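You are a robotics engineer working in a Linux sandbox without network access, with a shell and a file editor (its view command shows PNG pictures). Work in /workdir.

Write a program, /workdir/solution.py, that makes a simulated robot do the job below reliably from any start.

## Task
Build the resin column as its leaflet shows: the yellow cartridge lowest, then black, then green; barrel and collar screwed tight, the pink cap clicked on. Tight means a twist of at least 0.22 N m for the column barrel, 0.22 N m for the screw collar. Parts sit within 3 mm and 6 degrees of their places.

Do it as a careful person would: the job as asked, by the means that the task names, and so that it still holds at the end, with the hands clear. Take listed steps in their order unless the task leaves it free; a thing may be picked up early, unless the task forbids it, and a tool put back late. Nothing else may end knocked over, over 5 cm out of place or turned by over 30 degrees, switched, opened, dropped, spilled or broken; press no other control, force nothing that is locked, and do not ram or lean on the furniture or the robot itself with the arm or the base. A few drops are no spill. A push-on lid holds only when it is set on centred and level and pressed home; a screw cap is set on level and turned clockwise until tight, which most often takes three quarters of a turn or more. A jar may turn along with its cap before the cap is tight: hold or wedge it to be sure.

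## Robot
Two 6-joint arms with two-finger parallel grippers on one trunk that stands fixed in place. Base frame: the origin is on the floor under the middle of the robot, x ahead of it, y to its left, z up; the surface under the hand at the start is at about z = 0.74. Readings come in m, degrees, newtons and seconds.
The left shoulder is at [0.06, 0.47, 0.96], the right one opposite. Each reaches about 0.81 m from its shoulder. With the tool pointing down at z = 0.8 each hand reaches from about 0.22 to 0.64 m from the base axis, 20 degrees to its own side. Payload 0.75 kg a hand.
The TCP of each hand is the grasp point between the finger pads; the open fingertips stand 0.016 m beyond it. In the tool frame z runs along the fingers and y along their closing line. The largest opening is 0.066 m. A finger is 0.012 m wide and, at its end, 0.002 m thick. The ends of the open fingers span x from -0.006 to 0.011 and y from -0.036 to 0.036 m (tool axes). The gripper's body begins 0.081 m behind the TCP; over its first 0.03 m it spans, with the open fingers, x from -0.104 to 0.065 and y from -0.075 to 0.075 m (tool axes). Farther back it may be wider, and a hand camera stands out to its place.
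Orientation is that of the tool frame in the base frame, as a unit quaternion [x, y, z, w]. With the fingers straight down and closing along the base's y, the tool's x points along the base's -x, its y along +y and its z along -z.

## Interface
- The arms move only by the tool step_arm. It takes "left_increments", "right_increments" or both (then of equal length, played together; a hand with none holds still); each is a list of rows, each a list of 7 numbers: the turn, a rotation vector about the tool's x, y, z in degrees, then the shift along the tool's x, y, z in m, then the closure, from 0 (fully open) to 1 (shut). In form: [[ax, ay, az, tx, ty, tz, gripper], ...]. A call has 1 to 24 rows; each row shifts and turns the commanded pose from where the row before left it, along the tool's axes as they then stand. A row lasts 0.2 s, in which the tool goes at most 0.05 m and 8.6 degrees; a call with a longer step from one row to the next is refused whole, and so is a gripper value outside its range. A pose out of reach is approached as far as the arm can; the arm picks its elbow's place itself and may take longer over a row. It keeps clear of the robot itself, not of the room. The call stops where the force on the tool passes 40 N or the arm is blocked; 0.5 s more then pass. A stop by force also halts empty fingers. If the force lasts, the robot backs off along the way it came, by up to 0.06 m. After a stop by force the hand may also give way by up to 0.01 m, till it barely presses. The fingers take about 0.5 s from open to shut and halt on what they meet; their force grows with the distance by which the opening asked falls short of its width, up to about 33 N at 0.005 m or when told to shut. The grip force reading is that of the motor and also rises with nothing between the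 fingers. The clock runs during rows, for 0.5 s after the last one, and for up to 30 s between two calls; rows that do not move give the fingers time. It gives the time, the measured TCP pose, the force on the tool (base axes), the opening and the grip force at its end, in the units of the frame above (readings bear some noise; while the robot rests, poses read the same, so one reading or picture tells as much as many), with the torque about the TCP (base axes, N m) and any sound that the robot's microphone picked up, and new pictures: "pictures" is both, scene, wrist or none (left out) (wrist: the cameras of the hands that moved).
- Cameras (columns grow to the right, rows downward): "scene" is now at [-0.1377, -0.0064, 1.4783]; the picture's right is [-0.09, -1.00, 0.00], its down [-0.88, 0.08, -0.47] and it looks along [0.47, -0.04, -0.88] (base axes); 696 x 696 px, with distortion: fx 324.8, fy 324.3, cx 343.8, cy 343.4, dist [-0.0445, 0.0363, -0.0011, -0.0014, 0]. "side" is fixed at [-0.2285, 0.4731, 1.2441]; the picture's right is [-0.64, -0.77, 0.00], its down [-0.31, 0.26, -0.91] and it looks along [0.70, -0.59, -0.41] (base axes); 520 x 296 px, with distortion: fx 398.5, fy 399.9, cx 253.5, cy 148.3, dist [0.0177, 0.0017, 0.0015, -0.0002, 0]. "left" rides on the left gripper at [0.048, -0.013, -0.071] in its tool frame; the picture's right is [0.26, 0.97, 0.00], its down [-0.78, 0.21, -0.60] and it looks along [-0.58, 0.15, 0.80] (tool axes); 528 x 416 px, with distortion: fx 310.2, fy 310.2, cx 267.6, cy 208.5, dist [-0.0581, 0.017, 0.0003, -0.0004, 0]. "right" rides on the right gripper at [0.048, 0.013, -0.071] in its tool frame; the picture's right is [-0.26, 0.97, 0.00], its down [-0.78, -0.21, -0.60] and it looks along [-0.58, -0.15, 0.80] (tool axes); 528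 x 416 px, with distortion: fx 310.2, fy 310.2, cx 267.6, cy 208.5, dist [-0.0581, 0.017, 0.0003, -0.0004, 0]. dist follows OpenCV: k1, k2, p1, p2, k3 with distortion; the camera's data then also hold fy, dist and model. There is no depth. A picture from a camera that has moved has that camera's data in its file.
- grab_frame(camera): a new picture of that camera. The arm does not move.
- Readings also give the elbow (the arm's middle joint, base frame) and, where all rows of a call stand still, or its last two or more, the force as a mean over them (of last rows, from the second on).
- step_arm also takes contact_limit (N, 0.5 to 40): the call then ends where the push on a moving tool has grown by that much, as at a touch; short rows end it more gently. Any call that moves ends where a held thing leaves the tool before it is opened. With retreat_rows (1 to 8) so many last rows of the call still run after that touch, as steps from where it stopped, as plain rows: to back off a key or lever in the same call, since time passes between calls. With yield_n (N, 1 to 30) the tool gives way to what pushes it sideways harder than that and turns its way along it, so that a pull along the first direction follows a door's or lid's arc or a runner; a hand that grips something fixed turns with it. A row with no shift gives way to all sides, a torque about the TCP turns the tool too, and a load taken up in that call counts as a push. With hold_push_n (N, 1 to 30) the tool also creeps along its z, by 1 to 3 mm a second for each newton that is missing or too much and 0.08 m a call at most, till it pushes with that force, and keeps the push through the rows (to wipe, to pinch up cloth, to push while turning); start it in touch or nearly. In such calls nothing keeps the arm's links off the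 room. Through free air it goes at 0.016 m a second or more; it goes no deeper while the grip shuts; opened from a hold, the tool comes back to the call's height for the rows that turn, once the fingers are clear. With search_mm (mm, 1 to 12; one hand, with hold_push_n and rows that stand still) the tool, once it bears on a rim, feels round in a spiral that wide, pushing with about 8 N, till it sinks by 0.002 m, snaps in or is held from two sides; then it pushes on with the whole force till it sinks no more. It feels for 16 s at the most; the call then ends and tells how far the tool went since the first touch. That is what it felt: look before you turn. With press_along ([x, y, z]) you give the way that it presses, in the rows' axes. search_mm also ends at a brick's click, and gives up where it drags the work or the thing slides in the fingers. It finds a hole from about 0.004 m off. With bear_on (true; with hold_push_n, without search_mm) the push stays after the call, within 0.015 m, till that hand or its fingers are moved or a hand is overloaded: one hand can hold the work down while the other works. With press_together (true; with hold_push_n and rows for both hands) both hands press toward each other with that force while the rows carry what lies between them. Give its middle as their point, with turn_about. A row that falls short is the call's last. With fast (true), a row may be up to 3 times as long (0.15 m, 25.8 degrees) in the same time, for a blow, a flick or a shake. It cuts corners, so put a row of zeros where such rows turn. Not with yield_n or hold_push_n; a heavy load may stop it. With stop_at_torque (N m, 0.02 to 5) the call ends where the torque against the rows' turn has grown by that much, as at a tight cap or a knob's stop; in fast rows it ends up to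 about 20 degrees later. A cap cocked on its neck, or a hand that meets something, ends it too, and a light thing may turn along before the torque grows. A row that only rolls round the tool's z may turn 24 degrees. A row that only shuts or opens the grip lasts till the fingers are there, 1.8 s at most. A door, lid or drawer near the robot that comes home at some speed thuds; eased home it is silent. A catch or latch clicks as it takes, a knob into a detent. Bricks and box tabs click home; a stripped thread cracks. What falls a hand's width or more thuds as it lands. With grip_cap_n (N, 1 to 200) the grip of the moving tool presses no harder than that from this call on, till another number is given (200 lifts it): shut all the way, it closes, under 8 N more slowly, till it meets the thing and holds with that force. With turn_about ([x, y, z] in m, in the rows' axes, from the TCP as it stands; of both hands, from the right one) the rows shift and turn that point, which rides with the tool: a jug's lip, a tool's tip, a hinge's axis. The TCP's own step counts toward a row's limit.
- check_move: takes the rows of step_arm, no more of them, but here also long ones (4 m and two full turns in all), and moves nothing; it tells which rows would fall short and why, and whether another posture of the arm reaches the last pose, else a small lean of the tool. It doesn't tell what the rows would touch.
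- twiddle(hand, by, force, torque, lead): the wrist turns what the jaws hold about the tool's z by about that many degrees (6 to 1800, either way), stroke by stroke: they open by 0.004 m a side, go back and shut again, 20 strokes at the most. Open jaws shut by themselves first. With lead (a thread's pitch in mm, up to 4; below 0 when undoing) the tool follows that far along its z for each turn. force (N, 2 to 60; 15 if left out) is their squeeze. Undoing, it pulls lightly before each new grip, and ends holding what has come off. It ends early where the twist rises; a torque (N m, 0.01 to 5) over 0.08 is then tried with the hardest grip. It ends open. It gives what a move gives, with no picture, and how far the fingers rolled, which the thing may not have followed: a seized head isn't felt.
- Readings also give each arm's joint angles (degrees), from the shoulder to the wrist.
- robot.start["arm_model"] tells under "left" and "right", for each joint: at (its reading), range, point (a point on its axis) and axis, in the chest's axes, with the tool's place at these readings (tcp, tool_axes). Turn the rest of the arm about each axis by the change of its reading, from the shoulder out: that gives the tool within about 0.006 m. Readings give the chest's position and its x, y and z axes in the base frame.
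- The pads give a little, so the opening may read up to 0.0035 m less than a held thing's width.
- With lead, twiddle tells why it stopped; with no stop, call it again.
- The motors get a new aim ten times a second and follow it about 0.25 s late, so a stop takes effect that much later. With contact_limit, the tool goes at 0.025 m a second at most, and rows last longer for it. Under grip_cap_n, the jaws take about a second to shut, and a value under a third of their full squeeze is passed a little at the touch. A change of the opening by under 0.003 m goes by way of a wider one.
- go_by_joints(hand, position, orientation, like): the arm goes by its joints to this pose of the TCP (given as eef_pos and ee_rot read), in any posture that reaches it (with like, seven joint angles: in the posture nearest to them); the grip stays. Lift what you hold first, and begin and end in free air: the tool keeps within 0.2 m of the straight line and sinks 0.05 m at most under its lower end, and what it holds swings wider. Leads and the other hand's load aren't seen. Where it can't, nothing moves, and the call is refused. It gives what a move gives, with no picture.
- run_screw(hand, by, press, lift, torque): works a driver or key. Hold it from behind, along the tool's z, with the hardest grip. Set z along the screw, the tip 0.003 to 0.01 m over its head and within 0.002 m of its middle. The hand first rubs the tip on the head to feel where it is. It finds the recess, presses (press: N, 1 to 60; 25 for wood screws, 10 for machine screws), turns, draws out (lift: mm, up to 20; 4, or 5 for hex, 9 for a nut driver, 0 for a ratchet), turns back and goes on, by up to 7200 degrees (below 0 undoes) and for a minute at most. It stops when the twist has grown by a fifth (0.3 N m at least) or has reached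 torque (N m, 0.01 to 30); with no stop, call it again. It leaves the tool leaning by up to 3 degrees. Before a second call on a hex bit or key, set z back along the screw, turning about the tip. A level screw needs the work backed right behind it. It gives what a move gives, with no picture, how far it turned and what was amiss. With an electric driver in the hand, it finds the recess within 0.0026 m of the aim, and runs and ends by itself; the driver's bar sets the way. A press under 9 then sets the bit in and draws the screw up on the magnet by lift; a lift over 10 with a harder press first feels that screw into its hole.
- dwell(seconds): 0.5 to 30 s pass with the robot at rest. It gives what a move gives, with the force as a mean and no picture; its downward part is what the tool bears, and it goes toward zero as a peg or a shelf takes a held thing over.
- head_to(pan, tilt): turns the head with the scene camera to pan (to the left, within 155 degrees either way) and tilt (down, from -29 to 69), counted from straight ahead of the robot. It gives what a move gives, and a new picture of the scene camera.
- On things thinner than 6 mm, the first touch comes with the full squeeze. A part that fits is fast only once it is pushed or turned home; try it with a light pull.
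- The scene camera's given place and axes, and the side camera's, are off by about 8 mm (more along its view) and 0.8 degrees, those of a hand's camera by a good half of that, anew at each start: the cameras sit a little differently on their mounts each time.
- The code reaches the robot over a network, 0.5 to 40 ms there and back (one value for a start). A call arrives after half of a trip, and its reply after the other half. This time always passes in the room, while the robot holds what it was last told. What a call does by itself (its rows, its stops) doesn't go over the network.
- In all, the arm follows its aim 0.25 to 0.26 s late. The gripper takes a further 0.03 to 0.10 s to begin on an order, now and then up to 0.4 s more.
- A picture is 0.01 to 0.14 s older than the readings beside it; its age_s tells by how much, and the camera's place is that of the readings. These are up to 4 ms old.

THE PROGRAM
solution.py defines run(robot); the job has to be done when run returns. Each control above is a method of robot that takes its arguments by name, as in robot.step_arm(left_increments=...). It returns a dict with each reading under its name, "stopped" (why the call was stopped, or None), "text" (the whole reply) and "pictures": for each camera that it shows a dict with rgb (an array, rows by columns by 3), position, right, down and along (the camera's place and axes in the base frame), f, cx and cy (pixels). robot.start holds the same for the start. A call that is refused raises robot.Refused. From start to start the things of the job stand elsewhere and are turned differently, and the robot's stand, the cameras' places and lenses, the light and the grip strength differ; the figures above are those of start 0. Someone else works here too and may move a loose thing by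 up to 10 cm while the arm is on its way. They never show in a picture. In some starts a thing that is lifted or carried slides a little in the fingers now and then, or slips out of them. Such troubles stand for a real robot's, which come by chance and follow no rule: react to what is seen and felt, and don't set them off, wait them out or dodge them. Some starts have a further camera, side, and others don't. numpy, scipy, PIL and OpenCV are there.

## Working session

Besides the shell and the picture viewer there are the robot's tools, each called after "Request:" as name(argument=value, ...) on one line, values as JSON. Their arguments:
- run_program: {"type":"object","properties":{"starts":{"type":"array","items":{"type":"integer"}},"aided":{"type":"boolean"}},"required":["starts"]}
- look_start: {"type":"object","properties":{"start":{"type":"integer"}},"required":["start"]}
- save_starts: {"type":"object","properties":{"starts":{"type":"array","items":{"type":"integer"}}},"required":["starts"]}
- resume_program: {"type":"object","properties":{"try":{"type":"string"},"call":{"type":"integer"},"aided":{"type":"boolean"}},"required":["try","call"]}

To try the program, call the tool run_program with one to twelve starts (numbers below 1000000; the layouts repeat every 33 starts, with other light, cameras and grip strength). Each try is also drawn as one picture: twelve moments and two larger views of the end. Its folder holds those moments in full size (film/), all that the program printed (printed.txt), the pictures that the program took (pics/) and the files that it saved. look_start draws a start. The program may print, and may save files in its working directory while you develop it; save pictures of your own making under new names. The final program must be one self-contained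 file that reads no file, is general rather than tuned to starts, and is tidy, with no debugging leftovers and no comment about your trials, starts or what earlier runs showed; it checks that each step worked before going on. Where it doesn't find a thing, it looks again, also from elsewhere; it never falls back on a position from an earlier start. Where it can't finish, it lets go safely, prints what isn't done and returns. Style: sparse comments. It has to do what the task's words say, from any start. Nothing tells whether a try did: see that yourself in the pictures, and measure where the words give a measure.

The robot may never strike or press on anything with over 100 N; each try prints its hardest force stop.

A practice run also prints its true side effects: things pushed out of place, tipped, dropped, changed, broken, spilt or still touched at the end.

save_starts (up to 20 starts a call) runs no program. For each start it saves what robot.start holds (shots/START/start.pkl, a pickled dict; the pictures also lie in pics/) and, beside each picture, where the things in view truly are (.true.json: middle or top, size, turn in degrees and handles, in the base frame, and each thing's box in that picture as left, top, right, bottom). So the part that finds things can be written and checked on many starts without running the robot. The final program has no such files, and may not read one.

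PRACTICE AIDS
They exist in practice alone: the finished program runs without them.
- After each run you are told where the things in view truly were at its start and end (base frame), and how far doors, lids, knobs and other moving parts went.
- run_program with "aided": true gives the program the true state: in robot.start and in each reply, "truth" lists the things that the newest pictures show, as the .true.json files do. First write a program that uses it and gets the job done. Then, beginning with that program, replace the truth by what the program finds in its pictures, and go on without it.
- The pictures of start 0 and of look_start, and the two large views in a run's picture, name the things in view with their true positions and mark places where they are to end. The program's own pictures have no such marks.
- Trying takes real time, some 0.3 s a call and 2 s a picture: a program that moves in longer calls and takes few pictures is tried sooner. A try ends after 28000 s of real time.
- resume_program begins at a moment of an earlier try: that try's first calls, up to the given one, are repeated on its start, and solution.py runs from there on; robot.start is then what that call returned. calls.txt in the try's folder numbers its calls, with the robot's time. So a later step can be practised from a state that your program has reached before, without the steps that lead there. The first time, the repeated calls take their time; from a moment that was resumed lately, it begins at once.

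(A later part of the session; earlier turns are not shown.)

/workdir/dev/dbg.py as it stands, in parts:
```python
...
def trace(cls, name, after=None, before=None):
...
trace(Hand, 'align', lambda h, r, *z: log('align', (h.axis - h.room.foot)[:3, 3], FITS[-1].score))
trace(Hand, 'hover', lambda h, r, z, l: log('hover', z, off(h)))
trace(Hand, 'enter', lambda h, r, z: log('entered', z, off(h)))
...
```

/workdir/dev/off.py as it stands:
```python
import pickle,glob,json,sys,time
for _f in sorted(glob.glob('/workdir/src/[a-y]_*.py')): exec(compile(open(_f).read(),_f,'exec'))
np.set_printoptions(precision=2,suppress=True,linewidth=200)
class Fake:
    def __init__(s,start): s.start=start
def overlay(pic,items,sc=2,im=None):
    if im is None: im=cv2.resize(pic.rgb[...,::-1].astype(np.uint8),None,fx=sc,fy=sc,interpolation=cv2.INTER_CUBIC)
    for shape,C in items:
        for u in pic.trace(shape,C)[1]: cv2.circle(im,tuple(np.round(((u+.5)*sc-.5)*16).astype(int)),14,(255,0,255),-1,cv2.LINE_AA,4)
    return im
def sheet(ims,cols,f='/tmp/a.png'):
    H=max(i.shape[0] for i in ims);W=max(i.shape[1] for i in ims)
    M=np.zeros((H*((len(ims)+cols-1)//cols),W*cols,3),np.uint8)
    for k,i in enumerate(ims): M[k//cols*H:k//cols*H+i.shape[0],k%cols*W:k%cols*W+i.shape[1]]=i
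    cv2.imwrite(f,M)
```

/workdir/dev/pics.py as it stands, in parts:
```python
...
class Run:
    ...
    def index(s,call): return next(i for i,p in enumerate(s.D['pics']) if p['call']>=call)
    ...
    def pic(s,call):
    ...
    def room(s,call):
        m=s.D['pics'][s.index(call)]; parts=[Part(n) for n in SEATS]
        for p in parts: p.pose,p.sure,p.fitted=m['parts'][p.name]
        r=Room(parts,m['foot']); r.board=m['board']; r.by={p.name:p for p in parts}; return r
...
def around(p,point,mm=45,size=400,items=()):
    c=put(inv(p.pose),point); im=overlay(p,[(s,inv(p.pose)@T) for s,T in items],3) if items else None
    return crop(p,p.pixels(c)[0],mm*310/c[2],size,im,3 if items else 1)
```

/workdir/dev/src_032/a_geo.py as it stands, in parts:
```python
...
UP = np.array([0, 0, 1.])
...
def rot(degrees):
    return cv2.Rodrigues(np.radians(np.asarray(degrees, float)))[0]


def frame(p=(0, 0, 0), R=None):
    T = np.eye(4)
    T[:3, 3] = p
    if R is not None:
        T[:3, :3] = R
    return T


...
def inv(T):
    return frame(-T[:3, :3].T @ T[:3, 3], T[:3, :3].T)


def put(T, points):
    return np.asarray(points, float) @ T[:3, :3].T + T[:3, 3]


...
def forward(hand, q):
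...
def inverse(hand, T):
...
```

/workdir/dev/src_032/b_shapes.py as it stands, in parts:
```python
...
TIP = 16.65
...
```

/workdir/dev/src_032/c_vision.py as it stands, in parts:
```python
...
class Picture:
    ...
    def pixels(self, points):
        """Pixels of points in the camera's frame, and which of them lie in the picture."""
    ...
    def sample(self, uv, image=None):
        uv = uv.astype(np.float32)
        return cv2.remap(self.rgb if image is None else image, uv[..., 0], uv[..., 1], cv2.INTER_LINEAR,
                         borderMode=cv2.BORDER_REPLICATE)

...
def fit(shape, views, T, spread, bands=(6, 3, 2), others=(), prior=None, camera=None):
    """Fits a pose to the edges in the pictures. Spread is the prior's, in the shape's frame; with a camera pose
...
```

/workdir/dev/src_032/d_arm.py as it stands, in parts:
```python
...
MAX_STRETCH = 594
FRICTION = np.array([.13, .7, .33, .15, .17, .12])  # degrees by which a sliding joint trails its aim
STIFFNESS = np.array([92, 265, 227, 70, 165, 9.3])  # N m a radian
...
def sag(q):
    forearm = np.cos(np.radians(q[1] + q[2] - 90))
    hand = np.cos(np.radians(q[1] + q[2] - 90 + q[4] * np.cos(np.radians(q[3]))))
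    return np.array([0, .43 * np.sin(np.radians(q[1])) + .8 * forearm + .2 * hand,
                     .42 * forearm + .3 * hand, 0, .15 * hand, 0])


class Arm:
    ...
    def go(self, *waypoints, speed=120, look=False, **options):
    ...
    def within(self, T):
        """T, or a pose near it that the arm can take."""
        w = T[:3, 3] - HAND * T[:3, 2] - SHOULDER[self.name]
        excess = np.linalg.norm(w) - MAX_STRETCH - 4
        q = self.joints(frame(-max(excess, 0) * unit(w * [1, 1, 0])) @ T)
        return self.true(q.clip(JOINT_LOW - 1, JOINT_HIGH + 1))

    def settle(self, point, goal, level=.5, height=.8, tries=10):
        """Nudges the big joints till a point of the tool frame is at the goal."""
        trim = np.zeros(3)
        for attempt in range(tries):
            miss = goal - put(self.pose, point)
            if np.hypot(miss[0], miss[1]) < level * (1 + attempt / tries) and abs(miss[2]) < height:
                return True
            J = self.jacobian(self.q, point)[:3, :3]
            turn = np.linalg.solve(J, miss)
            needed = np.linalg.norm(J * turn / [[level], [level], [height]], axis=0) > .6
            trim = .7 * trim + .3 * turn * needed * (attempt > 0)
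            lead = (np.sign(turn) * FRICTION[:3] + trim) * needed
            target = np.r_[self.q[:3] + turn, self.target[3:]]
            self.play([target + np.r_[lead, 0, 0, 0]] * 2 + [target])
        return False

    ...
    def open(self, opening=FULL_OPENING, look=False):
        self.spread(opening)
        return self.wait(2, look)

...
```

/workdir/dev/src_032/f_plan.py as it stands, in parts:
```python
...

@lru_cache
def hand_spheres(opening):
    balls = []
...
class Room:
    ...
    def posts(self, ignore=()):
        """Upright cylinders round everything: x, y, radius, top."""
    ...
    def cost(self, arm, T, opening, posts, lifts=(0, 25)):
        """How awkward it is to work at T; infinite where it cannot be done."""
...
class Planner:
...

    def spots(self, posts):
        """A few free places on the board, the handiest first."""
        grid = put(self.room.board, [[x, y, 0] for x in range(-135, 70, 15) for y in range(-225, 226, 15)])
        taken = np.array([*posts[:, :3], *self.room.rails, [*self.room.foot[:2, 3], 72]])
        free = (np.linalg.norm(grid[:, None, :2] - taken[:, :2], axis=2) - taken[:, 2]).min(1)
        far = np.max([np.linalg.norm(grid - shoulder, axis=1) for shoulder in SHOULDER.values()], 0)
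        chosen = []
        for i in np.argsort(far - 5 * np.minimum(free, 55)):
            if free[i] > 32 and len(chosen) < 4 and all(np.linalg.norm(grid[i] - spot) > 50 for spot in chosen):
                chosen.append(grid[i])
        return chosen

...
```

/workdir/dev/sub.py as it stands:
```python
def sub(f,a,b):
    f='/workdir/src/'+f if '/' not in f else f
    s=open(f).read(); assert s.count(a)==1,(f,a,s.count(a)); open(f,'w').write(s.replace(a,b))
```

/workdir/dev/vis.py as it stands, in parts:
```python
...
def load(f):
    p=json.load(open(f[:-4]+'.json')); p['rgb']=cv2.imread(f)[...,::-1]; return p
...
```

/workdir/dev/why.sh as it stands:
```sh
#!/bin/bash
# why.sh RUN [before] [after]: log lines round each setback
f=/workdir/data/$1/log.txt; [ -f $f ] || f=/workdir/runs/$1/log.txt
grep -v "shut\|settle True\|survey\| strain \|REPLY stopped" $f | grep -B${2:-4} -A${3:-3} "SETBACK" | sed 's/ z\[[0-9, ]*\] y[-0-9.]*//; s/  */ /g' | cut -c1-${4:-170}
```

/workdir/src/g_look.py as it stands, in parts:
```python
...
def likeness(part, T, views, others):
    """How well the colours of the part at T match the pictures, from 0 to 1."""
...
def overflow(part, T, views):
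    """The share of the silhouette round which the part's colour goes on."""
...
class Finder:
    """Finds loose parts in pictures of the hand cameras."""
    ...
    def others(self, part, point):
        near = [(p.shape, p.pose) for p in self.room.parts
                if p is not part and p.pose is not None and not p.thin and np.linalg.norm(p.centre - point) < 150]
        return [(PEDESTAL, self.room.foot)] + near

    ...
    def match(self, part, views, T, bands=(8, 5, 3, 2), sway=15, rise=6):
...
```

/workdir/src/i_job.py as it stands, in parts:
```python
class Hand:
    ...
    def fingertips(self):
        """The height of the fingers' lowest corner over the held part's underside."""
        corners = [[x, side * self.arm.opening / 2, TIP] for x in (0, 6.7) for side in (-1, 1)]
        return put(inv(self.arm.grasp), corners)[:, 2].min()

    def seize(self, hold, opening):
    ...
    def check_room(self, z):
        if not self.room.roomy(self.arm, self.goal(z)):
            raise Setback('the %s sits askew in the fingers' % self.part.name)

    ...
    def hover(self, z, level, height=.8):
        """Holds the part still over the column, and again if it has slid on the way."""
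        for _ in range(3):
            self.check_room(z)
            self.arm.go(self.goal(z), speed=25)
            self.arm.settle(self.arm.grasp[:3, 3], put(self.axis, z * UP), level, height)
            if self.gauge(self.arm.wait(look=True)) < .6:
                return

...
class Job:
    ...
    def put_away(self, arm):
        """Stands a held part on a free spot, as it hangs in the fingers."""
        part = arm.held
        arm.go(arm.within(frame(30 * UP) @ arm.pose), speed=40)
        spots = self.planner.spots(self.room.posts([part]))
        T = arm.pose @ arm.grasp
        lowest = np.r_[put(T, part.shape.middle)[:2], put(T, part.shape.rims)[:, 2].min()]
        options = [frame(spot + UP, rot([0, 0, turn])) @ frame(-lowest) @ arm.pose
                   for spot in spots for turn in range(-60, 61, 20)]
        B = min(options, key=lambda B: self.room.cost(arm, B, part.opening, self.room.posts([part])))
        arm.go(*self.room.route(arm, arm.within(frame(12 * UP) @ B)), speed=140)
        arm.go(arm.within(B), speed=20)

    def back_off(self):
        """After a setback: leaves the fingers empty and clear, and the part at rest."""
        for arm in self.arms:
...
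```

```bash
cd /workdir; cat > /tmp/j2.py <<'EOF'
exec(open('/workdir/dev/pics.py').read())
R=Run(sys.argv[1]); a,b=int(sys.argv[2]),int(sys.argv[3])
prev=None
for p in R.D['plays']:
    if a<=p['call']<=b:
        r=np.array(p['joints'])[[0,1,3,4,5,6]]*([-1,1,1,-1,1,-1] if p['arm']=='left' else 1)+[0,11.22,-11.18,0,0,0]
        T=forward(p['arm'],p['q1'])
        if p['by']=='settle' and prev is not None:
            print(p['call'],'q0err',(p['q0']-prev)[1:3],'want',(p['targets'][-1]-p['q0'])[:3],'lead',(p['targets'][0]-p['targets'][-1])[:3],'moved',(r-prev)[[0,1,2,4]],'tcp',T[:3,3].round(1),'el %.0f'%r[2])
        else: print(p['call'],p['by'],T[:3,3].round(1))
        prev=r
EOF
python /tmp/j2.py 032_start112 263 297
```

```text
263 follow [469.1  65.7 957.5]
264 follow [469.7  65.8 948.5]
265 follow [470.2  65.  946.5]
266 q0err [ 0.05 -0.06] want [-0.06  0.08  0.03] lead [-0.13  0.7   0.  ] moved [ 0.   0.3 -0.6  0.6] tcp [470.   64.7 946.7] el 39
267 q0err [ 0.13 -0.23] want [-0.02  0.13 -0.01] lead [0.   0.74 0.  ] moved [ 0.   0.1 -0.1 -0.3] tcp [470.8  63.9 946.7] el 39
268 q0err [-0.11  0.19] want [-0.03 -0.1   0.37] lead [ 0.   -0.7   0.44] moved [ 0.   0.   0.5 -0.3] tcp [470.   64.5 944. ] el 40
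269 q0err [-0.06  0.07] want [-0.   -0.21  0.11] lead [ 0.   -0.77  0.44] moved [0.  0.  0.1 0. ] tcp [469.9  64.5 943.3] el 40
270 q0err [ 0.07 -0.16] want [ 0.   -0.27  0.08] lead [ 0.   -0.83  0.43] moved [ 0.   0.   0.2 -0.4] tcp [470.3  64.2 942.5] el 40
271 q0err [-0.13  0.21] want [-0.01 -0.47  0.29] lead [ 0.   -0.93  0.49] moved [ 0.  -0.7  1.   0.1] tcp [467.6  66.8 943.2] el 41
272 q0err [-0.06  0.16] want [ 0.    0.24 -0.81] lead [ 0.    0.61 -0.46] moved [ 0.   0.  -0.5  0.5] tcp [467.8  66.8 945.6] el 40
273 q0err [-0.05  0.17] want [-0.01  0.5  -0.83] lead [ 0.    0.79 -0.67] moved [ 0.   0.4 -0.8 -0.4] tcp [470.6  64.  947. ] el 40
274 q0err [-0.03  0.04] want [-0.02 -0.05  0.33] lead [0.   0.   0.19] moved [0.  0.  0.5 0.2] tcp [468.8  65.7 944.2] el 40
275 q0err [-0.01 -0.06] want [-0.   0.1 -0.4] lead [ 0.    0.77 -0.55] moved [ 0.   0.  -0.7  0.4] tcp [469.6  64.8 947.3] el 39
277 follow [469.2  64.7 946.1]
278 q0err [-0.11  0.18] want [ 0.06  0.45 -0.41] lead [ 0.13  0.7  -0.33] moved [ 0.   0.5 -1.1  0.6] tcp [470.   64.8 946.2] el 22
279 q0err [ 0.06 -0.03] want [-0.    0.4  -0.28] lead [ 0.    0.82 -0.42] moved [ 0.   0.5 -0.3 -0.5] tcp [472.4  62.7 943.3] el 22
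280 q0err [-0.01  0.03] want [-0.02 -0.57  0.96] lead [ 0.   -0.79  0.56] moved [ 0.  -0.3  1.3 -0.5] tcp [470.7  64.3 939.9] el 23
281 q0err [-0.07  0.05] want [-0.02 -0.48  0.17] lead [ 0.   -0.91  0.54] moved [ 0.  -0.2 -0.6  1. ] tcp [469.5  65.4 945. ] el 23
282 q0err [ 0.05 -0.18] want [-0.01  0.42 -0.56] lead [ 0.    0.68 -0.35] moved [ 0.   0.6 -1.8  0.4] tcp [472.2  62.8 948.4] el 21
283 q0err [-0.07  0.09] want [-0.01  0.03  0.8 ] lead [0.   0.   0.56] moved [ 0.  -0.1  0.1 -0.2] tcp [472.2  62.6 949.1] el 21
284 q0err [-0.22  0.35] want [-0.01  0.06  0.87] lead [0.   0.71 0.75] moved [ 0.   0.   0.9 -0.3] tcp [471.1  63.4 943.4] el 22
286 follow [467.   67.9 944.3]
287 q0err [-0.24  0.38] want [-0.03  0.92 -1.71] lead [ 0.    0.7  -0.33] moved [ 0.   1.7 -3.8  0.6] tcp [472.1  63.3 946.8] el 12
288 q0err [-0.44  0.8 ] want [-0.06 -0.31  1.14] lead [-0.15 -0.79  0.67] moved [-0.1 -0.7  2.4 -1.6] tcp [471.7  63.2 941.7] el 14
289 q0err [-0.27  0.44] want [-0.03 -0.81  1.12] lead [ 0.   -1.01  0.9 ] moved [ 0.  -1.1  0.9  0.5] tcp [469.   65.5 947.5] el 15
290 q0err [-0.05  0.11] want [ 0.    0.59 -0.45] lead [ 0.    0.66 -0.06] moved [ 0.   1.2 -2.   0.8] tcp [470.3  64.3 946.4] el 13
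291 q0err [-0.06  0.01] want [-0.01  0.11  0.27] lead [0.   0.71 0.6 ] moved [ 0.  -0.1  0.8 -1.4] tcp [472.3  62.  943.2] el 14
292 q0err [-0.19  0.29] want [ 0.01 -0.94  1.64] lead [ 0.   -0.98  1.01] moved [ 0.  -0.8  1.3  0.6] tcp [468.6  66.  943.9] el 15
293 q0err [-0.26  0.52] want [-0.01  0.34 -0.67] lead [ 0.    0.61 -0.06] moved [ 0.   0.1 -0.9  0.1] tcp [470.   64.7 947.6] el 14
294 q0err [-0.16  0.33] want [-0.01  0.32  0.08] lead [0.   0.73 0.  ] moved [ 0.   0.5  0.3 -0.4] tcp [470.7  63.9 940.9] el 14
295 q0err [-0.02  0.09] want [-0.01 -0.62  0.61] lead [ 0.   -0.87  0.65] moved [ 0.  -1.   1.1 -0.3] tcp [469.1  65.4 945.5] el 15
296 q0err [-0.25  0.47] want [-0.01  0.32 -0.34] lead [ 0.    0.68 -0.21] moved [ 0.   0.4 -0.5  0.6] tcp [468.8  65.6 944.3] el 15
```

```bash
cd /workdir; cat > dev/setl.py <<'EOF'
exec(open('/workdir/dev/pics.py').read())
rows=[]
for n in sorted(os.listdir('data')):
    if n[:3] not in sys.argv[1:]: continue
    D=pickle.load(open(f'data/{n}/data.pkl','rb')); prev={}
    for p in D['plays']:
        r=np.array(p['joints'])[[0,1,3,4,5,6]]*([-1,1,1,-1,1,-1] if p['arm']=='left' else 1)+[0,11.22,-11.18,0,0,0]
        o=prev.get(p['arm'])
        if p['by']=='settle' and o is not None and o['call']==p['call']-1:
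            rows.append(dict(n=n,call=p['call'],r0=o['r'],r1=r,q0=p['q0'],q1=p['q1'],t=p['targets'][-1],lead=p['targets'][0]-p['targets'][-1],t0=o['targets'][-1],first=o['by']!='settle',held=p['held']))
        prev[p['arm']]=dict(p,r=r)
A={k:np.array([r[k] for r in rows]) for k in rows[0]}
mv=A['r1']-A['r0']; el=A['r0'][:,2]; want=A['t']-A['q0']
if __name__=='__main__':
  for lo,hi in ((0,25),(25,35),(35,45),(45,60),(60,80),(80,150)):
    k=(el>=lo)&(el<hi)
    if k.sum()>3: print(lo,hi,k.sum(),'wrist sd',mv[k,3:].std(0),'big joint miss sd',(mv-want)[k,:3].std(0),'mean',(mv-want)[k,:3].mean(0),'wrist off aim',(A['r1']-A['t'])[k,4].mean().round(2),(A['r1']-A['t'])[k,4].std().round(2))
EOF
python dev/setl.py 031 032
```

```text
0 25 66 wrist sd [0.13 0.56 0.14] big joint miss sd [0.14 0.29 0.62] mean [-0.03  0.01 -0.08] wrist off aim 0.23 0.43
25 35 207 wrist sd [0.12 0.32 0.18] big joint miss sd [0.09 0.25 0.38] mean [-0.01 -0.08  0.07] wrist off aim 0.07 0.27
35 45 475 wrist sd [0.12 0.28 0.17] big joint miss sd [0.06 0.22 0.3 ] mean [-0.   -0.03  0.08] wrist off aim 0.02 0.27
45 60 398 wrist sd [0.12 0.25 0.17] big joint miss sd [0.06 0.14 0.22] mean [ 0.   -0.02 -0.02] wrist off aim 0.09 0.25
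60 80 151 wrist sd [0.16 0.2  0.22] big joint miss sd [0.06 0.11 0.13] mean [ 0.01 -0.01  0.02] wrist off aim 0.06 0.17
80 150 101 wrist sd [0.26 0.16 0.34] big joint miss sd [0.08 0.09 0.11] mean [ 0.01  0.09 -0.01] wrist off aim 0.0 0.14
```

```bash
cd /workdir; python - <<'EOF'
exec(open('/workdir/dev/sub.py').read())
sub('i_job.py','''        for _ in range(3):
            self.hover(mouth + 1.5, .8)
            for radius, push in ((0, 3), (1, 3), (2, 4)):
''','''        for stir in (1, 1.4, 1.8):
            self.hover(mouth + 3, .8, 1.5)
            for radius, push in ((0, 3), (stir, 3), (2 * stir, 4)):
                self.check_room(mouth)
''')
sub('i_job.py','''        arm.go(arm.within(B), speed=20)

''','''        arm.go(arm.within(B), speed=20)
        part.delivered &= not arm.gripping

''')
sub('/workdir/dev/dbg.py',"trace(Hand, 'hover', lambda h, r, z, l: log","trace(Hand, 'hover', lambda h, r, z, *a: log")
EOF
for r in 032_start99 032_start113 032_start115; do echo == $r; dev/why.sh $r 7 3 190; done
```

```text
== 032_start99
[109 388] column [0.06 0.22 0.23 0.01 0.01 0.47] [470.29 -35.04 749.09] T[470, -30, 778] t0 @109
[109 388] dropped in seal ring True 0.84 0.0
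[109 388] inspect seal ring [ 0. 0. 50.] tilt 0.0 T[470, -30, 800] t0 @109
[109 388] place seal ring [470.3 -35. 800.6] tilt 0.0 T[470, -30, 800] t0 @109
[109 388] PLAN column head {'tall': True} None
[109 388] PLAN column head {'aside': True} None
[109 388] PINCH column head None [-0.01 -0.29 0.96]
[109 388] SETBACK the column head is out of reach
[109 388] LOCATE column head
[114 416] closely column head [324. -42. 777.] 0.21 [329.1 -23.3 772. ] tilt 2.1 T[329, -19, 770] t0 @114
[118 437] closely column head [309. -83. 775.] 0.13 [320.2 -71.8 767.6] tilt 80.8 T[329, -19, 770] t0 @118
== 032_start113
[43 190] closely screw collar [ 551. -140. 757.] 0.70 [ 550.3 -139.4 757. ] tilt 0.7 T[550, -144, 758] t0 @43
[43 190] place screw collar [ 550.2 -139.4 757. ] tilt 0.0 T[550, -144, 758] t0 @43
[43 190] PLAN large frit right cost 21 tilt 20 az 60 turn 47 sweep 0 none
[44 202] seen large frit 0.79 [368.7 86.2 756.5] tilt 0.0 [-0.18 -0.53 -0.85] T[370, 84, 761] t0 @44
[45 203] seen large frit 0.80 [368.6 86. 756.8] tilt 0.1 [-0.07 -0.18 0.34] T[370, 84, 761] t0 @45
[56 217] settle False 10 [-0.24 -1.7 -2.72]
[58 221] gauge [ 1.03 -0.33 2.35 -2.52 0.38 0. ] 0.33/0.77 z 31.2 open 37.9 T[372, 83, 782] t3 @58
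[58 221] SETBACK the large frit sits askew in the fingers
[58 221] PUT AWAY large frit
[62 233] SETBACK the right arm falls short
[62 233] let go large frit
[65 241] column [0.15 0.29 0.14 0. 0. 0.22] [469.26 -26.6 746.08] T[470, -30, 778] t0 @65
[65 241] dropped in large frit False 0.02 0.0
== 032_start115
[190 556] column [ 0.31 -0.56 0.42 0.04 0.02 -0.09] [472.39 -23.82 747.62] T[468, -27, 777] t0 @190
[190 556] inspect black cartridge [ 0.2 0.1 83. ] tilt 1.3 83:0.36 83:0.32 85:0.18 90:0.13 95:0.10 98:0.09 100:0.08 104:0.07 107:0.07 112:0.11 115:0.10 116:0.11 119:0.12 121:0.12 125:0.06 12
[190 556] place black cartridge [472.4 -23.8 845.6] tilt 0.0 T[468, -27, 846] t0 @190
[190 556] PLAN green cartridge right cost 18 tilt 20 az 0 turn 47 sweep 0 none
[192 564] seen green cartridge 0.25 [293.8 -62.6 758.3] tilt 18.4 [-0.08 1.27 -0.99] T[287, -65, 755] t0 @192
[193 566] seen green cartridge 0.24 [293.7 -62.5 757.7] tilt 17.5 [-0.26 0.14 -0.74] T[287, -65, 755] t0 @193
[196 572] gauge [ 8.08 -0.08 -1.37 0.65 -13.42 0.07] 0.28/0.54 z 14.3 open 30.7 T[288, -66, 777] t1 @196
[196 572] SETBACK the green cartridge sits askew in the fingers
[196 572] PUT AWAY green cartridge
[199 580] let go green cartridge
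[202 589] column [ 0.16 -1.07 0.07 0.03 0.02 0. ] [472.39 -23.82 747.62] T[468, -27, 777] t0 @202
```

```bash
cd /workdir; sed -n '/PLAN large frit/,/PLAN seal/p' data/032_start113/log.txt | sed 's/ z\[[0-9, ]*\] y[-0-9.]*//; s/  */ /g' | cut -c1-200 | head -60; python /tmp/j2.py 032_start113 44 66; grep calibrated data/032_start113/log.txt
```

```text
[43 190] PLAN large frit right cost 21 tilt 20 az 60 turn 47 sweep 0 none
[44 202] seen large frit 0.79 [368.7 86.2 756.5] tilt 0.0 [-0.18 -0.53 -0.85] T[370, 84, 761] t0 @44
[45 203] seen large frit 0.80 [368.6 86. 756.8] tilt 0.1 [-0.07 -0.18 0.34] T[370, 84, 761] t0 @45
[56 217] settle False 10 [-0.24 -1.7 -2.72]
[57 219] shut 12 [ 0.09 -0.39 -1.09] open 37.9
[58 221] gauge [ 1.03 -0.33 2.35 -2.52 0.38 0. ] 0.33/0.77 z 31.2 open 37.9 T[372, 83, 782] t3 @58
[58 221] SETBACK the large frit sits askew in the fingers
[58 221] PUT AWAY large frit
[62 233] SETBACK the right arm falls short
[62 233] let go large frit
[65 241] column [0.15 0.29 0.14 0. 0. 0.22] [469.26 -26.6 746.08] T[470, -30, 778] t0 @65
[65 241] dropped in large frit False 0.02 0.0
[66 243] column [ 0.56 0.44 0.13 -0. -0.01 0.53] [469.26 -26.6 746.08] T[470, -30, 778] t0 @66
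[66 243] dropped in large frit False 0.02 0.0
[67 247] column [ 0.53 0.15 0.2 0.01 -0. -0.09] [469.26 -26.6 746.08] T[470, -30, 778] t0 @67
[67 247] dropped in large frit False 0.02 0.0
[67 247] inspect large frit none 52:0.00 56:0.13 60:0.06 61:0.07 53:0.08 56:0.13 59:0.07 61:0.07 53:0.07 56:0.13 57:0.08 61:0.07 T[349, 32, 751] t0 @67
[67 247] LOCATE large frit
[72 270] closely large frit [348. 34. 748.] 0.71 [348.1 33.5 747.2] tilt 2.0 T[349, 32, 751] t0 @72
[72 270] place large frit [348.1 33.5 748.1] tilt 0.0 T[349, 32, 751] t0 @72
[72 270] PLAN large frit left cost 34 tilt 25 az -105 turn -51 sweep 0 none
[76 286] seen large frit 0.72 [346.6 35.5 746.9] tilt 0.0 [-1.45 2.01 -1.15] T[349, 32, 751] t0 @76
[77 288] seen large frit 0.65 [346.9 35.8 747.9] tilt 0.1 [0.24 0.28 1. ] T[349, 32, 751] t0 @77
[78 290] settle True 0 [0.34 0.84 0.08]
[79 292] shut 12 [ 0.06 -0.84 0.48] open 38.3
[80 294] gauge [-0.35 0.3 -0.54 -0.36 0.67 -0. ] 0.79/0.79 z 21.9 open 38.2 T[349, 32, 773] t0 @80
[81 300] gauge [-0.17 0.02 0.02 0.01 0.2 -0. ] 0.75/0.75 z 74.1 open 38.2 T[470, -30, 825] t0 @81
[82 302] gauge [-0.22 -0.06 0.16 0.02 0.11 0. ] 0.75/0.76 z 63.1 open 38.2 T[470, -29, 814] t1 @82
[82 302] align [-0.81 1.03 0.58] 0.79
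[93 315] settle False 10 [ 0.9 -0.45 -0.54]
[94 316] gauge [-0.15 -0.04 0.1 -0.72 3.03 -0.16] 0.64/0.74 z 58.4 open 38.2 T[470, -29, 810] t3 @94
[94 316] hover 58.8 [ 0.54 -0.49 58.44 2.38 -1.8 ]
[94 316] let go large frit
[97 321] column [-0. 0.42 0.11 0.01 0. 0.33] [469.26 -26.6 746.08] T[470, -29, 777] t0 @97
[97 321] dropped in large frit True 0.87 0.0
[97 321] inspect large frit [ 0. 0. 46.] tilt 0.0 T[470, -29, 796] t0 @97
[97 321] place large frit [469.3 -26.6 794.1] tilt 0.0 T[470, -29, 796] t0 @97
[97 321] PLAN seal ring right cost 25 tilt 10 az 45 turn 47 sweep 0 none
44 follow [365.8  69.7 819.1]
45 follow [371.2  77.6 795.1]
46 follow [374.4  82.2 775.6]
47 q0err [-0.01  0.08] want [-0.    0.12  0.04] lead [0.  0.7 0. ] moved [ 0.   0.   0.1 -0.1] tcp [375.1  81.6 775.4] el 40
48 q0err [-0.08  0.17] want [0.08 0.12 0.01] lead [0.15 0.74 0.  ] moved [ 0.   0.  -0.1  0.2] tcp [374.2  82.3 775.3] el 40
49 q0err [ 0.09 -0.09] want [-0.03  0.08  0.06] lead [0.   0.75 0.35] moved [ 0.   0.4 -0.2  0.1] tcp [374.6  81.2 772.6] el 40
50 q0err [-0.03  0.04] want [ 0.06 -0.16  0.07] lead [ 0.   -0.71  0.36] moved [ 0.   0.   0.  -0.1] tcp [374.7  81.4 772.9] el 40
51 q0err [ 0.   -0.09] want [ 0.06 -0.16  0.11] lead [ 0.   -0.76  0.38] moved [ 0.   0.   0.3 -0.4] tcp [374.   81.8 771.4] el 40
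52 q0err [ 0.01 -0.07] want [-0.02 -0.37  0.26] lead [ 0.   -0.85  0.44] moved [ 0.  -0.1  0.2  0. ] tcp [373.8  80.8 770.7] el 40
53 q0err [ 0.05 -0.04] want [ 0.01 -0.31  0.03] lead [ 0.  -0.9  0. ] moved [0.  0.  0.  0.1] tcp [373.9  80.5 771.4] el 40
54 q0err [-0.04 -0.01] want [ 0.03 -0.18 -0.1 ] lead [ 0.   -0.89 -0.3 ] moved [ 0.  -0.1  0.1 -0.3] tcp [374.2  81.  771.5] el 41
55 q0err [-0.04  0.14] want [ 0.03 -0.26  0.08] lead [ 0.   -0.91  0.37] moved [0.  0.  0.2 0.2] tcp [373.3  79.6 770.3] el 41
56 q0err [-0.07  0.17] want [ 0.03 -0.16 -0.32] lead [ 0.  -0.9 -0.4] moved [ 0.  -0.1  0.   0. ] tcp [373.9  80.  771.3] el 41
58 follow [374.1  78.8 791.4]
59 follow [373.3  78.2 816.5]
60 follow [350.7  20.5 790.8]
61 follow [351.6  26.  790.4]
64 follow [351.1  27.  822. ]
65 follow [452.1 -54.  876.7]
66 follow [464.1 -59.5 875.4]
[20 59] calibrated right True 9 9.66 [ 0.34  0.1   0.14 -0.45 -0.97  2.76  3.7  -1.06  3.26  0.32 -0.05  0.26] [472.27 -29.54 745.17]
[36 112] calibrated left True 18 9.82 [-0.37  0.36 -0.06  2.31  1.58 -0.09  1.72 -2.41 -4.98  0.04  0.58 -0.2 ] [469.26 -26.6  746.08]
```

```bash
cd /workdir; cat > /tmp/j3.py <<'EOF'
exec(open('/workdir/dev/pics.py').read())
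for n in sorted(os.listdir('data')):
    if n[:3] not in sys.argv[1:]: continue
    D=pickle.load(open(f'data/{n}/data.pkl','rb'))
    for arm in ('right','left'):
        P=[p for p in D['plays'] if p['arm']==arm and p['by']=='follow' and len(p['targets'])>=3]
        r=np.array([np.array(p['joints'])[[0,1,3,4,5,6]]*([-1,1,1,-1,1,-1] if arm=='left' else 1)+[0,11.22,-11.15,0,0,0] for p in P])
        t=np.array([p['targets'][-1] for p in P]); lead=np.array([p['targets'][-2]-p['targets'][-1] for p in P]); mv=t-np.array([p['q0'] for p in P])
        out=[]
        for j in (1,2,4):
            s=''
            for sg in (1,-1):
                k=(abs(lead[:,j]-sg*FRICTION[j])<.01)&(sg*mv[:,j]>1)&(t[:,2]<75)
                e=(r-t)[k,j]
                s+=' %+.2f~%.2f(%d)'%(np.median(e),1.48*np.median(abs(e-np.median(e))),k.sum()) if k.sum()>3 else '       -       '
            out.append(s)
        print(n[4:],arm[0],' |'.join(out))
EOF
python /tmp/j3.py 031 032
```

```text
start100 r  -0.10~0.21(13) +0.39~0.16(8) | +0.13~0.23(9) +0.00~0.23(12) | +0.08~0.29(15) +0.05~0.26(13)
start100 l  -0.22~0.25(28) +0.33~0.22(10) | -0.18~0.36(19) +0.11~0.32(33) | +0.18~0.20(31) +0.20~0.27(22)
start107 r  -0.08~0.12(9) +0.35~0.15(4) | +0.30~0.09(5) +0.27~0.24(4) | +0.03~0.17(5) +0.07~0.13(9)
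start107 l  -0.16~0.14(30) +0.45~0.16(14) | -0.07~0.22(24) +0.16~0.20(31) | +0.14~0.18(30) +0.11~0.20(39)
start101 r  -0.11~0.39(4)       -        |       -              -        |       -              -       
start101 l  -0.04~0.15(31) +0.17~0.21(18) | -0.06~0.18(16) +0.16~0.23(39) | +0.08~0.12(39) +0.21~0.16(28)
start102 r  +0.02~0.24(6)       -        | +0.51~0.49(6) -0.55~1.00(4) | +0.39~0.29(4) +0.01~0.37(5)
start102 l  -0.03~0.21(38) +0.25~0.29(12) | +0.07~0.34(26) -0.07~0.28(37) | +0.18~0.21(36) +0.06~0.28(37)
start104 r  -0.11~0.09(5)       -        |       -        +0.15~0.47(4) | -0.04~0.23(4) -0.01~0.32(4)
start104 l  -0.11~0.12(36) +0.30~0.12(11) | -0.03~0.25(19) +0.13~0.24(41) | +0.10~0.19(38) +0.10~0.19(29)
start105 r  -0.49~0.34(50) +0.01~0.12(13) | +0.45~0.28(20) +0.62~0.29(37) | -0.20~0.23(36) -0.01~0.30(25)
start105 l  -0.11~0.21(29) +0.43~0.25(10) | +0.06~0.27(18) +0.05~0.30(27) | +0.19~0.25(22) +0.16~0.37(23)
start106 r  -0.09~0.17(7)       -        | -0.06~0.18(5)       -        |       -        +0.24~0.08(5)
start106 l  -0.14~0.20(28) +0.32~0.21(14) | -0.05~0.34(26) +0.14~0.40(28) | +0.13~0.20(27) +0.11~0.33(31)
start108 r  -0.29~0.16(6)       -        | -0.11~0.15(4)       -        | +0.05~0.02(4) -0.03~0.19(4)
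start108 l  -0.11~0.20(36) +0.36~0.20(12) | +0.08~0.34(22) +0.12~0.30(42) | +0.10~0.22(40) +0.04~0.26(28)
start109 r  +0.02~0.18(43) +0.47~0.20(8) | +0.08~0.21(13) +0.03~0.37(24) | +0.13~0.21(26) +0.11~0.22(25)
start109 l  -0.12~0.28(74) +0.44~0.16(19) | +0.02~0.33(36) +0.10~0.36(34) | +0.17~0.20(37) +0.11~0.28(47)
start112 r  -0.07~0.18(33) +0.37~0.14(13) | -0.09~0.32(13) +0.08~0.25(13) | -0.01~0.08(11) -0.03~0.26(21)
start112 l  -0.12~0.20(80) +0.31~0.30(57) | -0.02~0.24(61) +0.07~0.33(70) | +0.06~0.27(72) +0.14~0.26(89)
start113 r  -0.08~0.17(24) +0.37~0.13(11) | +0.02~0.21(18) +0.05~0.23(22) | +0.11~0.15(22) +0.15~0.20(25)
start113 l  -0.19~0.10(14) +0.36~0.14(6) | +0.02~0.14(10) +0.09~0.39(14) | +0.09~0.21(13) +0.14~0.23(13)
start114 r  -0.12~0.24(15) +0.33~0.13(6) | +0.20~0.15(10) +0.06~0.37(12) | -0.07~0.28(11) +0.06~0.14(11)
start114 l  -0.15~0.13(30) +0.36~0.07(9) | -0.01~0.07(16) +0.12~0.28(31) | +0.16~0.23(27) +0.14~0.25(22)
start115 r  -0.07~0.17(27) +0.47~0.12(8) | -0.01~0.34(20) +0.10~0.21(25) | +0.23~0.20(23) +0.14~0.20(26)
start115 l  -0.06~0.20(14) +0.42~0.05(5) | +0.15~0.33(10) +0.05~0.42(13) | +0.07~0.15(12) +0.17~0.17(11)
start99 r  -0.01~0.17(27) +0.37~0.21(14) | -0.11~0.14(24) -0.03~0.36(22) | +0.18~0.26(22) +0.19~0.19(29)
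start99 l  -0.07~0.16(28) +0.51~0.06(4) | -0.13~0.13(13) +0.07~0.21(19) | +0.13~0.22(16) +0.05~0.11(13)
```

```bash
cd /workdir; cat > /tmp/j4.py <<'EOF'
__name__='x'
exec(open('/workdir/dev/setl.py').read())
tot=want+A['lead']
for j in (0,1,2):
    print('joint',j)
    edges=np.array([-2,-1.6,-1.3,-1.1,-.95,-.8,-.6,-.45,-.3,-.1,.1,.3,.45,.6,.8,.95,1.1,1.3,1.6,2])*(.3 if j==0 else 1)
    for lo,hi in zip(edges,edges[1:]):
        k=(tot[:,j]>=lo)&(tot[:,j]<hi)&(el>30)&(el<75)
        if k.sum()>4: print('  cmd %.2f n %d want %.2f moved mean %.2f sd %.2f'%(tot[k,j].mean(),k.sum(),want[k,j].mean(),mv[k,j].mean(),mv[k,j].std()))
k=(el>30)&(el<75)
print('wrist corr with',np.linalg.lstsq(np.c_[A['lead'][k,:3],want[k,:3],(A['r0']-A['t'])[k,4],np.ones(k.sum())],mv[k,4],rcond=None)[0])
print(np.corrcoef((mv-want)[k][:,[1,2]].T,mv[k,4]))
EOF
python /tmp/j4.py 029 031 032
```

```text
joint 0
  cmd -0.41 n 7 want -0.19 moved mean -0.04 sd 0.09
  cmd -0.35 n 15 want -0.15 moved mean -0.07 sd 0.09
  cmd -0.31 n 27 want -0.13 moved mean -0.06 sd 0.07
  cmd -0.26 n 72 want -0.09 moved mean -0.05 sd 0.07
  cmd -0.21 n 129 want -0.06 moved mean -0.04 sd 0.06
  cmd -0.17 n 32 want -0.04 moved mean -0.01 sd 0.04
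  cmd -0.11 n 8 want -0.10 moved mean 0.00 sd 0.00
  cmd -0.05 n 173 want -0.05 moved mean -0.00 sd 0.02
  cmd 0.00 n 623 want 0.00 moved mean 0.00 sd 0.03
  cmd 0.05 n 175 want 0.05 moved mean 0.01 sd 0.03
  cmd 0.10 n 12 want 0.09 moved mean 0.02 sd 0.04
  cmd 0.17 n 30 want 0.04 moved mean 0.02 sd 0.07
  cmd 0.21 n 164 want 0.06 moved mean 0.04 sd 0.06
  cmd 0.26 n 82 want 0.11 moved mean 0.09 sd 0.08
  cmd 0.30 n 32 want 0.14 moved mean 0.09 sd 0.11
  cmd 0.35 n 16 want 0.16 moved mean 0.08 sd 0.08
joint 1
  cmd -1.38 n 19 want -0.47 moved mean -0.21 sd 0.22
  cmd -1.19 n 88 want -0.34 moved mean -0.12 sd 0.16
  cmd -1.03 n 142 want -0.22 moved mean -0.08 sd 0.10
  cmd -0.87 n 215 want -0.13 moved mean -0.04 sd 0.08
  cmd -0.76 n 83 want -0.07 moved mean -0.05 sd 0.09
  cmd 0.00 n 247 want 0.00 moved mean -0.01 sd 0.04
  cmd 0.77 n 89 want 0.07 moved mean 0.02 sd 0.08
  cmd 0.87 n 306 want 0.14 moved mean 0.06 sd 0.10
  cmd 1.01 n 191 want 0.26 moved mean 0.14 sd 0.15
  cmd 1.19 n 148 want 0.40 moved mean 0.21 sd 0.20
  cmd 1.41 n 60 want 0.54 moved mean 0.25 sd 0.22
  cmd 1.68 n 5 want 0.65 moved mean 0.38 sd 0.25
joint 2
  cmd -1.43 n 24 want -0.76 moved mean -0.50 sd 0.34
  cmd -1.18 n 25 want -0.59 moved mean -0.39 sd 0.46
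  cmd -1.02 n 46 want -0.49 moved mean -0.34 sd 0.40
  cmd -0.87 n 72 want -0.42 moved mean -0.29 sd 0.36
  cmd -0.69 n 184 want -0.30 moved mean -0.24 sd 0.27
  cmd -0.53 n 196 want -0.18 moved mean -0.24 sd 0.23
  cmd -0.40 n 90 want -0.10 moved mean -0.13 sd 0.20
  cmd -0.15 n 27 want -0.12 moved mean -0.03 sd 0.34
  cmd -0.01 n 287 want -0.01 moved mean 0.01 sd 0.21
  cmd 0.13 n 19 want 0.13 moved mean 0.04 sd 0.26
  cmd 0.42 n 79 want 0.09 moved mean 0.13 sd 0.24
  cmd 0.53 n 207 want 0.15 moved mean 0.15 sd 0.25
  cmd 0.69 n 171 want 0.26 moved mean 0.20 sd 0.26
  cmd 0.86 n 68 want 0.39 moved mean 0.26 sd 0.25
  cmd 1.02 n 50 want 0.51 moved mean 0.49 sd 0.30
  cmd 1.19 n 25 want 0.63 moved mean 0.57 sd 0.40
  cmd 1.40 n 20 want 0.79 moved mean 0.76 sd 0.43
  cmd 1.68 n 6 want 0.96 moved mean 1.13 sd 0.37
wrist corr with [ 0.04  0.07  0.01 -0.02 -0.03  0.03 -0.62  0.03]
[[ 1.   -0.36  0.09]
 [-0.36  1.   -0.36]
 [ 0.09 -0.36  1.  ]]
```

```bash
cd /workdir; cat > /tmp/j5.py <<'EOF'
exec(open('/workdir/dev/pics.py').read())
rows=[]
for n in sorted(os.listdir('data')):
    if n[:3] not in sys.argv[1:]: continue
    D=pickle.load(open(f'data/{n}/data.pkl','rb')); prev={}
    for p in D['plays']:
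        r=np.array(p['joints'])[[0,1,3,4,5,6]]*([-1,1,1,-1,1,-1] if p['arm']=='left' else 1)+[0,11.22,-11.18,0,0,0]
        o=prev.get(p['arm'])
        if p['by']=='settle' and o is not None and o['call']==p['call']-1 and r[2]>30:
            rows.append((p['arm'],p['targets'][-1],o['targets'][-1],r,o['r'],p['targets'][0]))
        prev[p['arm']]=dict(p,r=r)
print(len(rows))
def quant(T,kind,s):
    R=Rotation.from_matrix(T[:3,:3]); rd=lambda x:np.round(x/s)*s
    if kind=='quat': R=Rotation.from_quat(rd(R.as_quat()))
    elif kind=='rv': R=Rotation.from_rotvec(rd(R.as_rotvec()))
    elif kind=='pos': return frame(rd(T[:3,3]),T[:3,:3])
    elif kind in('xyz','XYZ','ZYZ'): R=Rotation.from_euler(kind,rd(R.as_euler(kind,degrees=True)),degrees=True)
    return frame(T[:3,3],R.as_matrix())
obs=np.array([r[3]-r[4]-(r[1]-r[2]) for r in rows])
for kind,s in [('quat',.001),('quat',.002),('quat',.005),('quat',.01),('rv',.01),('rv',.001),('pos',1),('pos',.5),('xyz',.1),('xyz',.5),('xyz',1),('XYZ',.5),('XYZ',1)]:
    def dq(a,t):
        q=t-sag(t); return inverse(a,quant(forward(a,q),kind,s))-q
    P=np.array([dq(r[0],r[1])-dq(r[0],r[2]) for r in rows])
    print(kind,s,P.std(0)[2:],[round(np.corrcoef(P[:,j],obs[:,j])[0,1],2) for j in range(2,6)])
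print(np.corrcoef(obs.T))
lead=np.array([r[5]-r[1] for r in rows]); want=np.array([r[1]-r[2] for r in rows]); sg=np.array([1 if r[0]=='left' else -1 for r in rows])
for j in (3,4,5):
    X=np.c_[lead[:,:3],want[:,:3],lead[:,:3]*sg[:,None],np.ones(len(lead))]; c=np.linalg.lstsq(X,obs[:,j],rcond=None)[0]; print(j,c,obs[:,j].std(),(obs[:,j]-X@c).std())
EOF
python /tmp/j5.py 031 032
```

```text
1251
quat 0.001 [0.08 0.06 0.09 0.07] [np.float64(-0.01), np.float64(-0.03), np.float64(-0.02), np.float64(-0.06)]
quat 0.002 [0.16 0.11 0.17 0.13] [np.float64(0.03), np.float64(-0.01), np.float64(0.04), np.float64(0.01)]
quat 0.005 [0.33 0.23 0.36 0.24] [np.float64(0.04), np.float64(0.02), np.float64(0.04), np.float64(0.02)]
quat 0.01 [0.49 0.34 0.54 0.38] [np.float64(0.01), np.float64(-0.0), np.float64(0.03), np.float64(-0.02)]
rv 0.01 [0.32 0.19 0.35 0.23] [np.float64(-0.07), np.float64(0.04), np.float64(0.01), np.float64(0.01)]
rv 0.001 [0.04 0.03 0.04 0.03] [np.float64(-0.02), np.float64(-0.04), np.float64(-0.03), np.float64(-0.04)]
pos 1 [0.2  0.03 0.1  0.06] [np.float64(0.03), np.float64(0.05), np.float64(0.09), np.float64(0.05)]
pos 0.5 [0.1  0.01 0.06 0.03] [np.float64(-0.02), np.float64(0.04), np.float64(0.06), np.float64(0.03)]
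xyz 0.1 [0.07 0.05 0.08 0.06] [np.float64(-0.06), np.float64(0.03), np.float64(-0.03), np.float64(0.02)]
xyz 0.5 [0.32 0.17 0.35 0.21] [np.float64(0.01), np.float64(0.03), np.float64(0.02), np.float64(0.04)]
xyz 1 [0.47 0.3  0.52 0.38] [np.float64(0.01), np.float64(0.05), np.float64(0.03), np.float64(-0.02)]
XYZ 0.5 [0.3  0.22 0.32 0.23] [np.float64(0.04), np.float64(0.05), np.float64(-0.01), np.float64(0.02)]
XYZ 1 [0.42 0.33 0.45 0.32] [np.float64(-0.01), np.float64(-0.06), np.float64(-0.01), np.float64(0.0)]
[[ 1.   -0.04 -0.02 -0.23 -0.02  0.28]
 [-0.04  1.   -0.4   0.06  0.19 -0.02]
 [-0.02 -0.4   1.    0.02 -0.64 -0.08]
 [-0.23  0.06  0.02  1.   -0.07 -0.67]
 [-0.02  0.19 -0.64 -0.07  1.    0.09]
 [ 0.28 -0.02 -0.08 -0.67  0.09  1.  ]]
3 [-0.03 -0.    0.01  0.95  0.56  0.27  0.02  0.   -0.    0.  ] 0.14446804289489593 0.13698244326506934
4 [ 0.09 -0.01 -0.17  0.02  1.03  0.85 -0.13  0.02 -0.05 -0.02] 0.2544508027604242 0.23693974235845125
5 [ 0.26  0.01 -0.02 -0.88 -0.04  0.01 -0.    0.01  0.01  0.  ] 0.19686796996810452 0.1921563357124766
```

```bash
cd /workdir; python - <<'EOF'
exec(open('/workdir/dev/sub.py').read())
sub('d_arm.py',"np.array([.13, .7, .33,","np.array([.13, .8, .33,")
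sub('d_arm.py',"lead = (np.sign(turn) * FRICTION[:3] + trim) * needed","lead = (np.sign(turn) * FRICTION[:3] + trim + turn.clip(-.4, .4) * [.4, .5, 0]) * needed")
sub('i_job.py','''        part = arm.held
        arm.go(arm.within(frame(30 * UP) @ arm.pose), speed=40)
        spots = self.planner.spots(self.room.posts([part]))
        T = arm.pose @ arm.grasp
        lowest = np.r_[put(T, part.shape.middle)[:2], put(T, part.shape.rims)[:, 2].min()]
        options = [frame(spot + UP, rot([0, 0, turn])) @ frame(-lowest) @ arm.pose
                   for spot in spots for turn in range(-60, 61, 20)]
        B = min(options, key=lambda B: self.room.cost(arm, B, part.opening, self.room.posts([part])))
''','''        part, posts = arm.held, self.room.posts([arm.held])
        arm.go(arm.within(frame(30 * UP) @ arm.pose), speed=40)
        points = put(arm.pose, np.r_[put(arm.grasp, part.shape.rims), finger_corners(part.opening)])
        lowest = np.r_[put(arm.pose @ arm.grasp, part.shape.middle)[:2], points[:, 2].min()]
        options = [(4 * rank, frame(spot + UP, rot([0, 0, turn])) @ frame(-lowest) @ arm.pose)
                   for rank, spot in enumerate(self.planner.spots(posts, 12)) for turn in (0, -20, 20, -40, 40, -60, 60)]
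        _, B = min(options, key=lambda option: option[0] + self.room.cost(arm, option[1], part.opening, posts))
''')
sub('i_job.py','''        corners = [[x, side * self.arm.opening / 2, TIP] for x in (0, 6.7) for side in (-1, 1)]
        return put(inv(self.arm.grasp), corners)[:, 2].min()
''','''        return put(inv(self.arm.grasp), finger_corners(self.arm.opening))[:, 2].min()
''')
sub('f_plan.py','''@lru_cache
def hand_spheres''','''def finger_corners(opening):
    return [[x, side * opening / 2, TIP] for x in (-1.65, 8.18) for side in (-1, 1)]


@lru_cache
def hand_spheres''')
sub('f_plan.py',"def spots(self, posts):","def spots(self, posts, count=4):")
sub('f_plan.py',"len(chosen) < 4 and","len(chosen) < count and")
EOF
grep -n "column head" data/032_start99/log.txt | sed 's/ z\[[0-9, ]*\] y[-0-9.]*//; s/  */ /g' | cut -c1-170 | head -24
```

```text
21:[47 217] LOCATE column head
22:[50 248] closely column head [327. -22. 771.] 0.25 [329. -21.6 770.4] tilt 0.7 T[329, -19, 769] t0 @50
23:[53 268] closely column head [431. 183. 770.] 0.16 [433.7 175.7 768.5] tilt 7.7 T[329, -19, 769] t0 @53
24:[57 292] closely column head [426. 2. 776.] 0.32 [ 205.1 -424.5 766.8] tilt 16.9 T[329, -19, 769] t0 @57
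25:[57 292] place column head [ 205.1 -424.5 766.8] tilt 16.9 T[329, -19, 769] t0 @57
62:[109 388] PLAN column head {'tall': True} None
63:[109 388] PLAN column head {'aside': True} None
64:[109 388] PINCH column head None [-0.01 -0.29 0.96]
65:[109 388] SETBACK the column head is out of reach
66:[109 388] LOCATE column head
67:[114 416] closely column head [324. -42. 777.] 0.21 [329.1 -23.3 772. ] tilt 2.1 T[329, -19, 770] t0 @114
68:[118 437] closely column head [309. -83. 775.] 0.13 [320.2 -71.8 767.6] tilt 80.8 T[329, -19, 770] t0 @118
69:[122 460] closely column head [ 551. -313. 771.] 0.07 [ 538.4 -319.7 758.7] tilt 112.6 T[329, -19, 770] t0 @122
72:[134 522] closely column head [328. -22. 772.] 0.27 [329.3 -22. 770.4] tilt 0.7 T[329, -19, 770] t0 @134
73:[138 541] closely column head [291. 138. 760.] 0.19 [286.9 136.1 770.3] tilt 3.5 T[329, -19, 770] t0 @138
74:[142 565] closely column head [ 368. -153. 760.] 0.08 [ 371.5 -153.6 761.1] tilt 117.2 T[329, -19, 770] t0 @142
75:[142 565] place column head [329.1 -21.8 770.4] tilt 0.0 T[329, -19, 770] t0 @142
253:[337 983] PLAN column head right cost 13 tilt 20 az 30 turn 47 sweep 0 none
254:[339 992] seen column head 0.35 [328.3 -22.1 770.1] tilt 0.1 [-0.86 -0.36 -0.38] T[328, -18, 769] t0 @339
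255:[340 994] seen column head 0.31 [328.6 -21.9 770.9] tilt 0.1 [0.34 0.32 0.86] T[328, -18, 769] t0 @340
272:[372 1040] let go column head
274:[375 1046] inspect column head [ 0.4 -0.1 149.1] tilt 0.3 149:0.63 149:0.50 155:0.31 156:0.25 161:0.14 T[468, -29, 918] t0 @375
275:[375 1046] place column head [468.4 -33.1 918.6] tilt 0.0 T[468, -29, 918] t0 @375
365: column head T[468, -28, 918] t0 @464 
```

```bash
cd /workdir; cat > /tmp/h1.py <<'EOF'
exec(open('/workdir/dev/pics.py').read())
R=Run('032_start99'); ims=[]
for c,pt in ((50,[329,-21.6,770.4]),(134,[329.3,-22,770.4])):
    i=R.index(c); V=[R.pic(R.D['pics'][j]['call']) for j in (i-2,i-1,i)]; room=R.room(c); part=room.by['column head']; F=Finder(room)
    T=frame(np.array(pt)-part.shape.middle); m=F.match(part,V,T,(3,2)); oth=F.others(part,T[:3,3])
    print(m.score,fit(part.shape,V,m.pose,[6,6,6,15,15,.01],(2,),oth).score,likeness(part,m.pose,V,oth),overflow(part,m.pose,V),[likeness(part,m.pose,[v],oth).round(2) for v in V],V[0].arm.grey)
    for v in V:
        uv=v.pixels(put(inv(v.pose)@m.pose,[[13,0,13],[0,13,13],[-13,0,13],[0,-13,13]]))[0]; print(v.sample(uv[None],v.tones)[0].tolist().__repr__()[:0],v.sample(uv[None],v.tones)[0].mean(0),v.sample(uv[None])[0].mean(0))
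        ims.append(around(v,pt,60,400,[(part.shape,m.pose)]))
sheet(ims,3)
EOF
python /tmp/h1.py
```

```text
0.2529138077844887 0.6131809320534128 0.9190072569736215 0.5693422 [np.float64(0.88), np.float64(0.91), np.float64(0.89)] [108.97 107.61 108.01]
 [ 0.03 -0.07  0.32] [158.89 151.47 143.13]
 [ 0.03 -0.07  0.38] [170.68 162.92 154.32]
 [ 0.04 -0.09  0.1 ] [128.44 121.68 113.64]
0.26949749603096473 0.6872154824485595 0.9238239595259743 0.5910149 [np.float64(0.9), np.float64(0.89), np.float64(0.9)] [108.97 107.61 108.01]
 [ 0.04 -0.07  0.37] [168.92 160.76 153.03]
 [ 0.04 -0.07  0.32] [160.26 152.33 144.45]
 [ 0.04 -0.09  0.17] [139.25 131.69 123.27]
```

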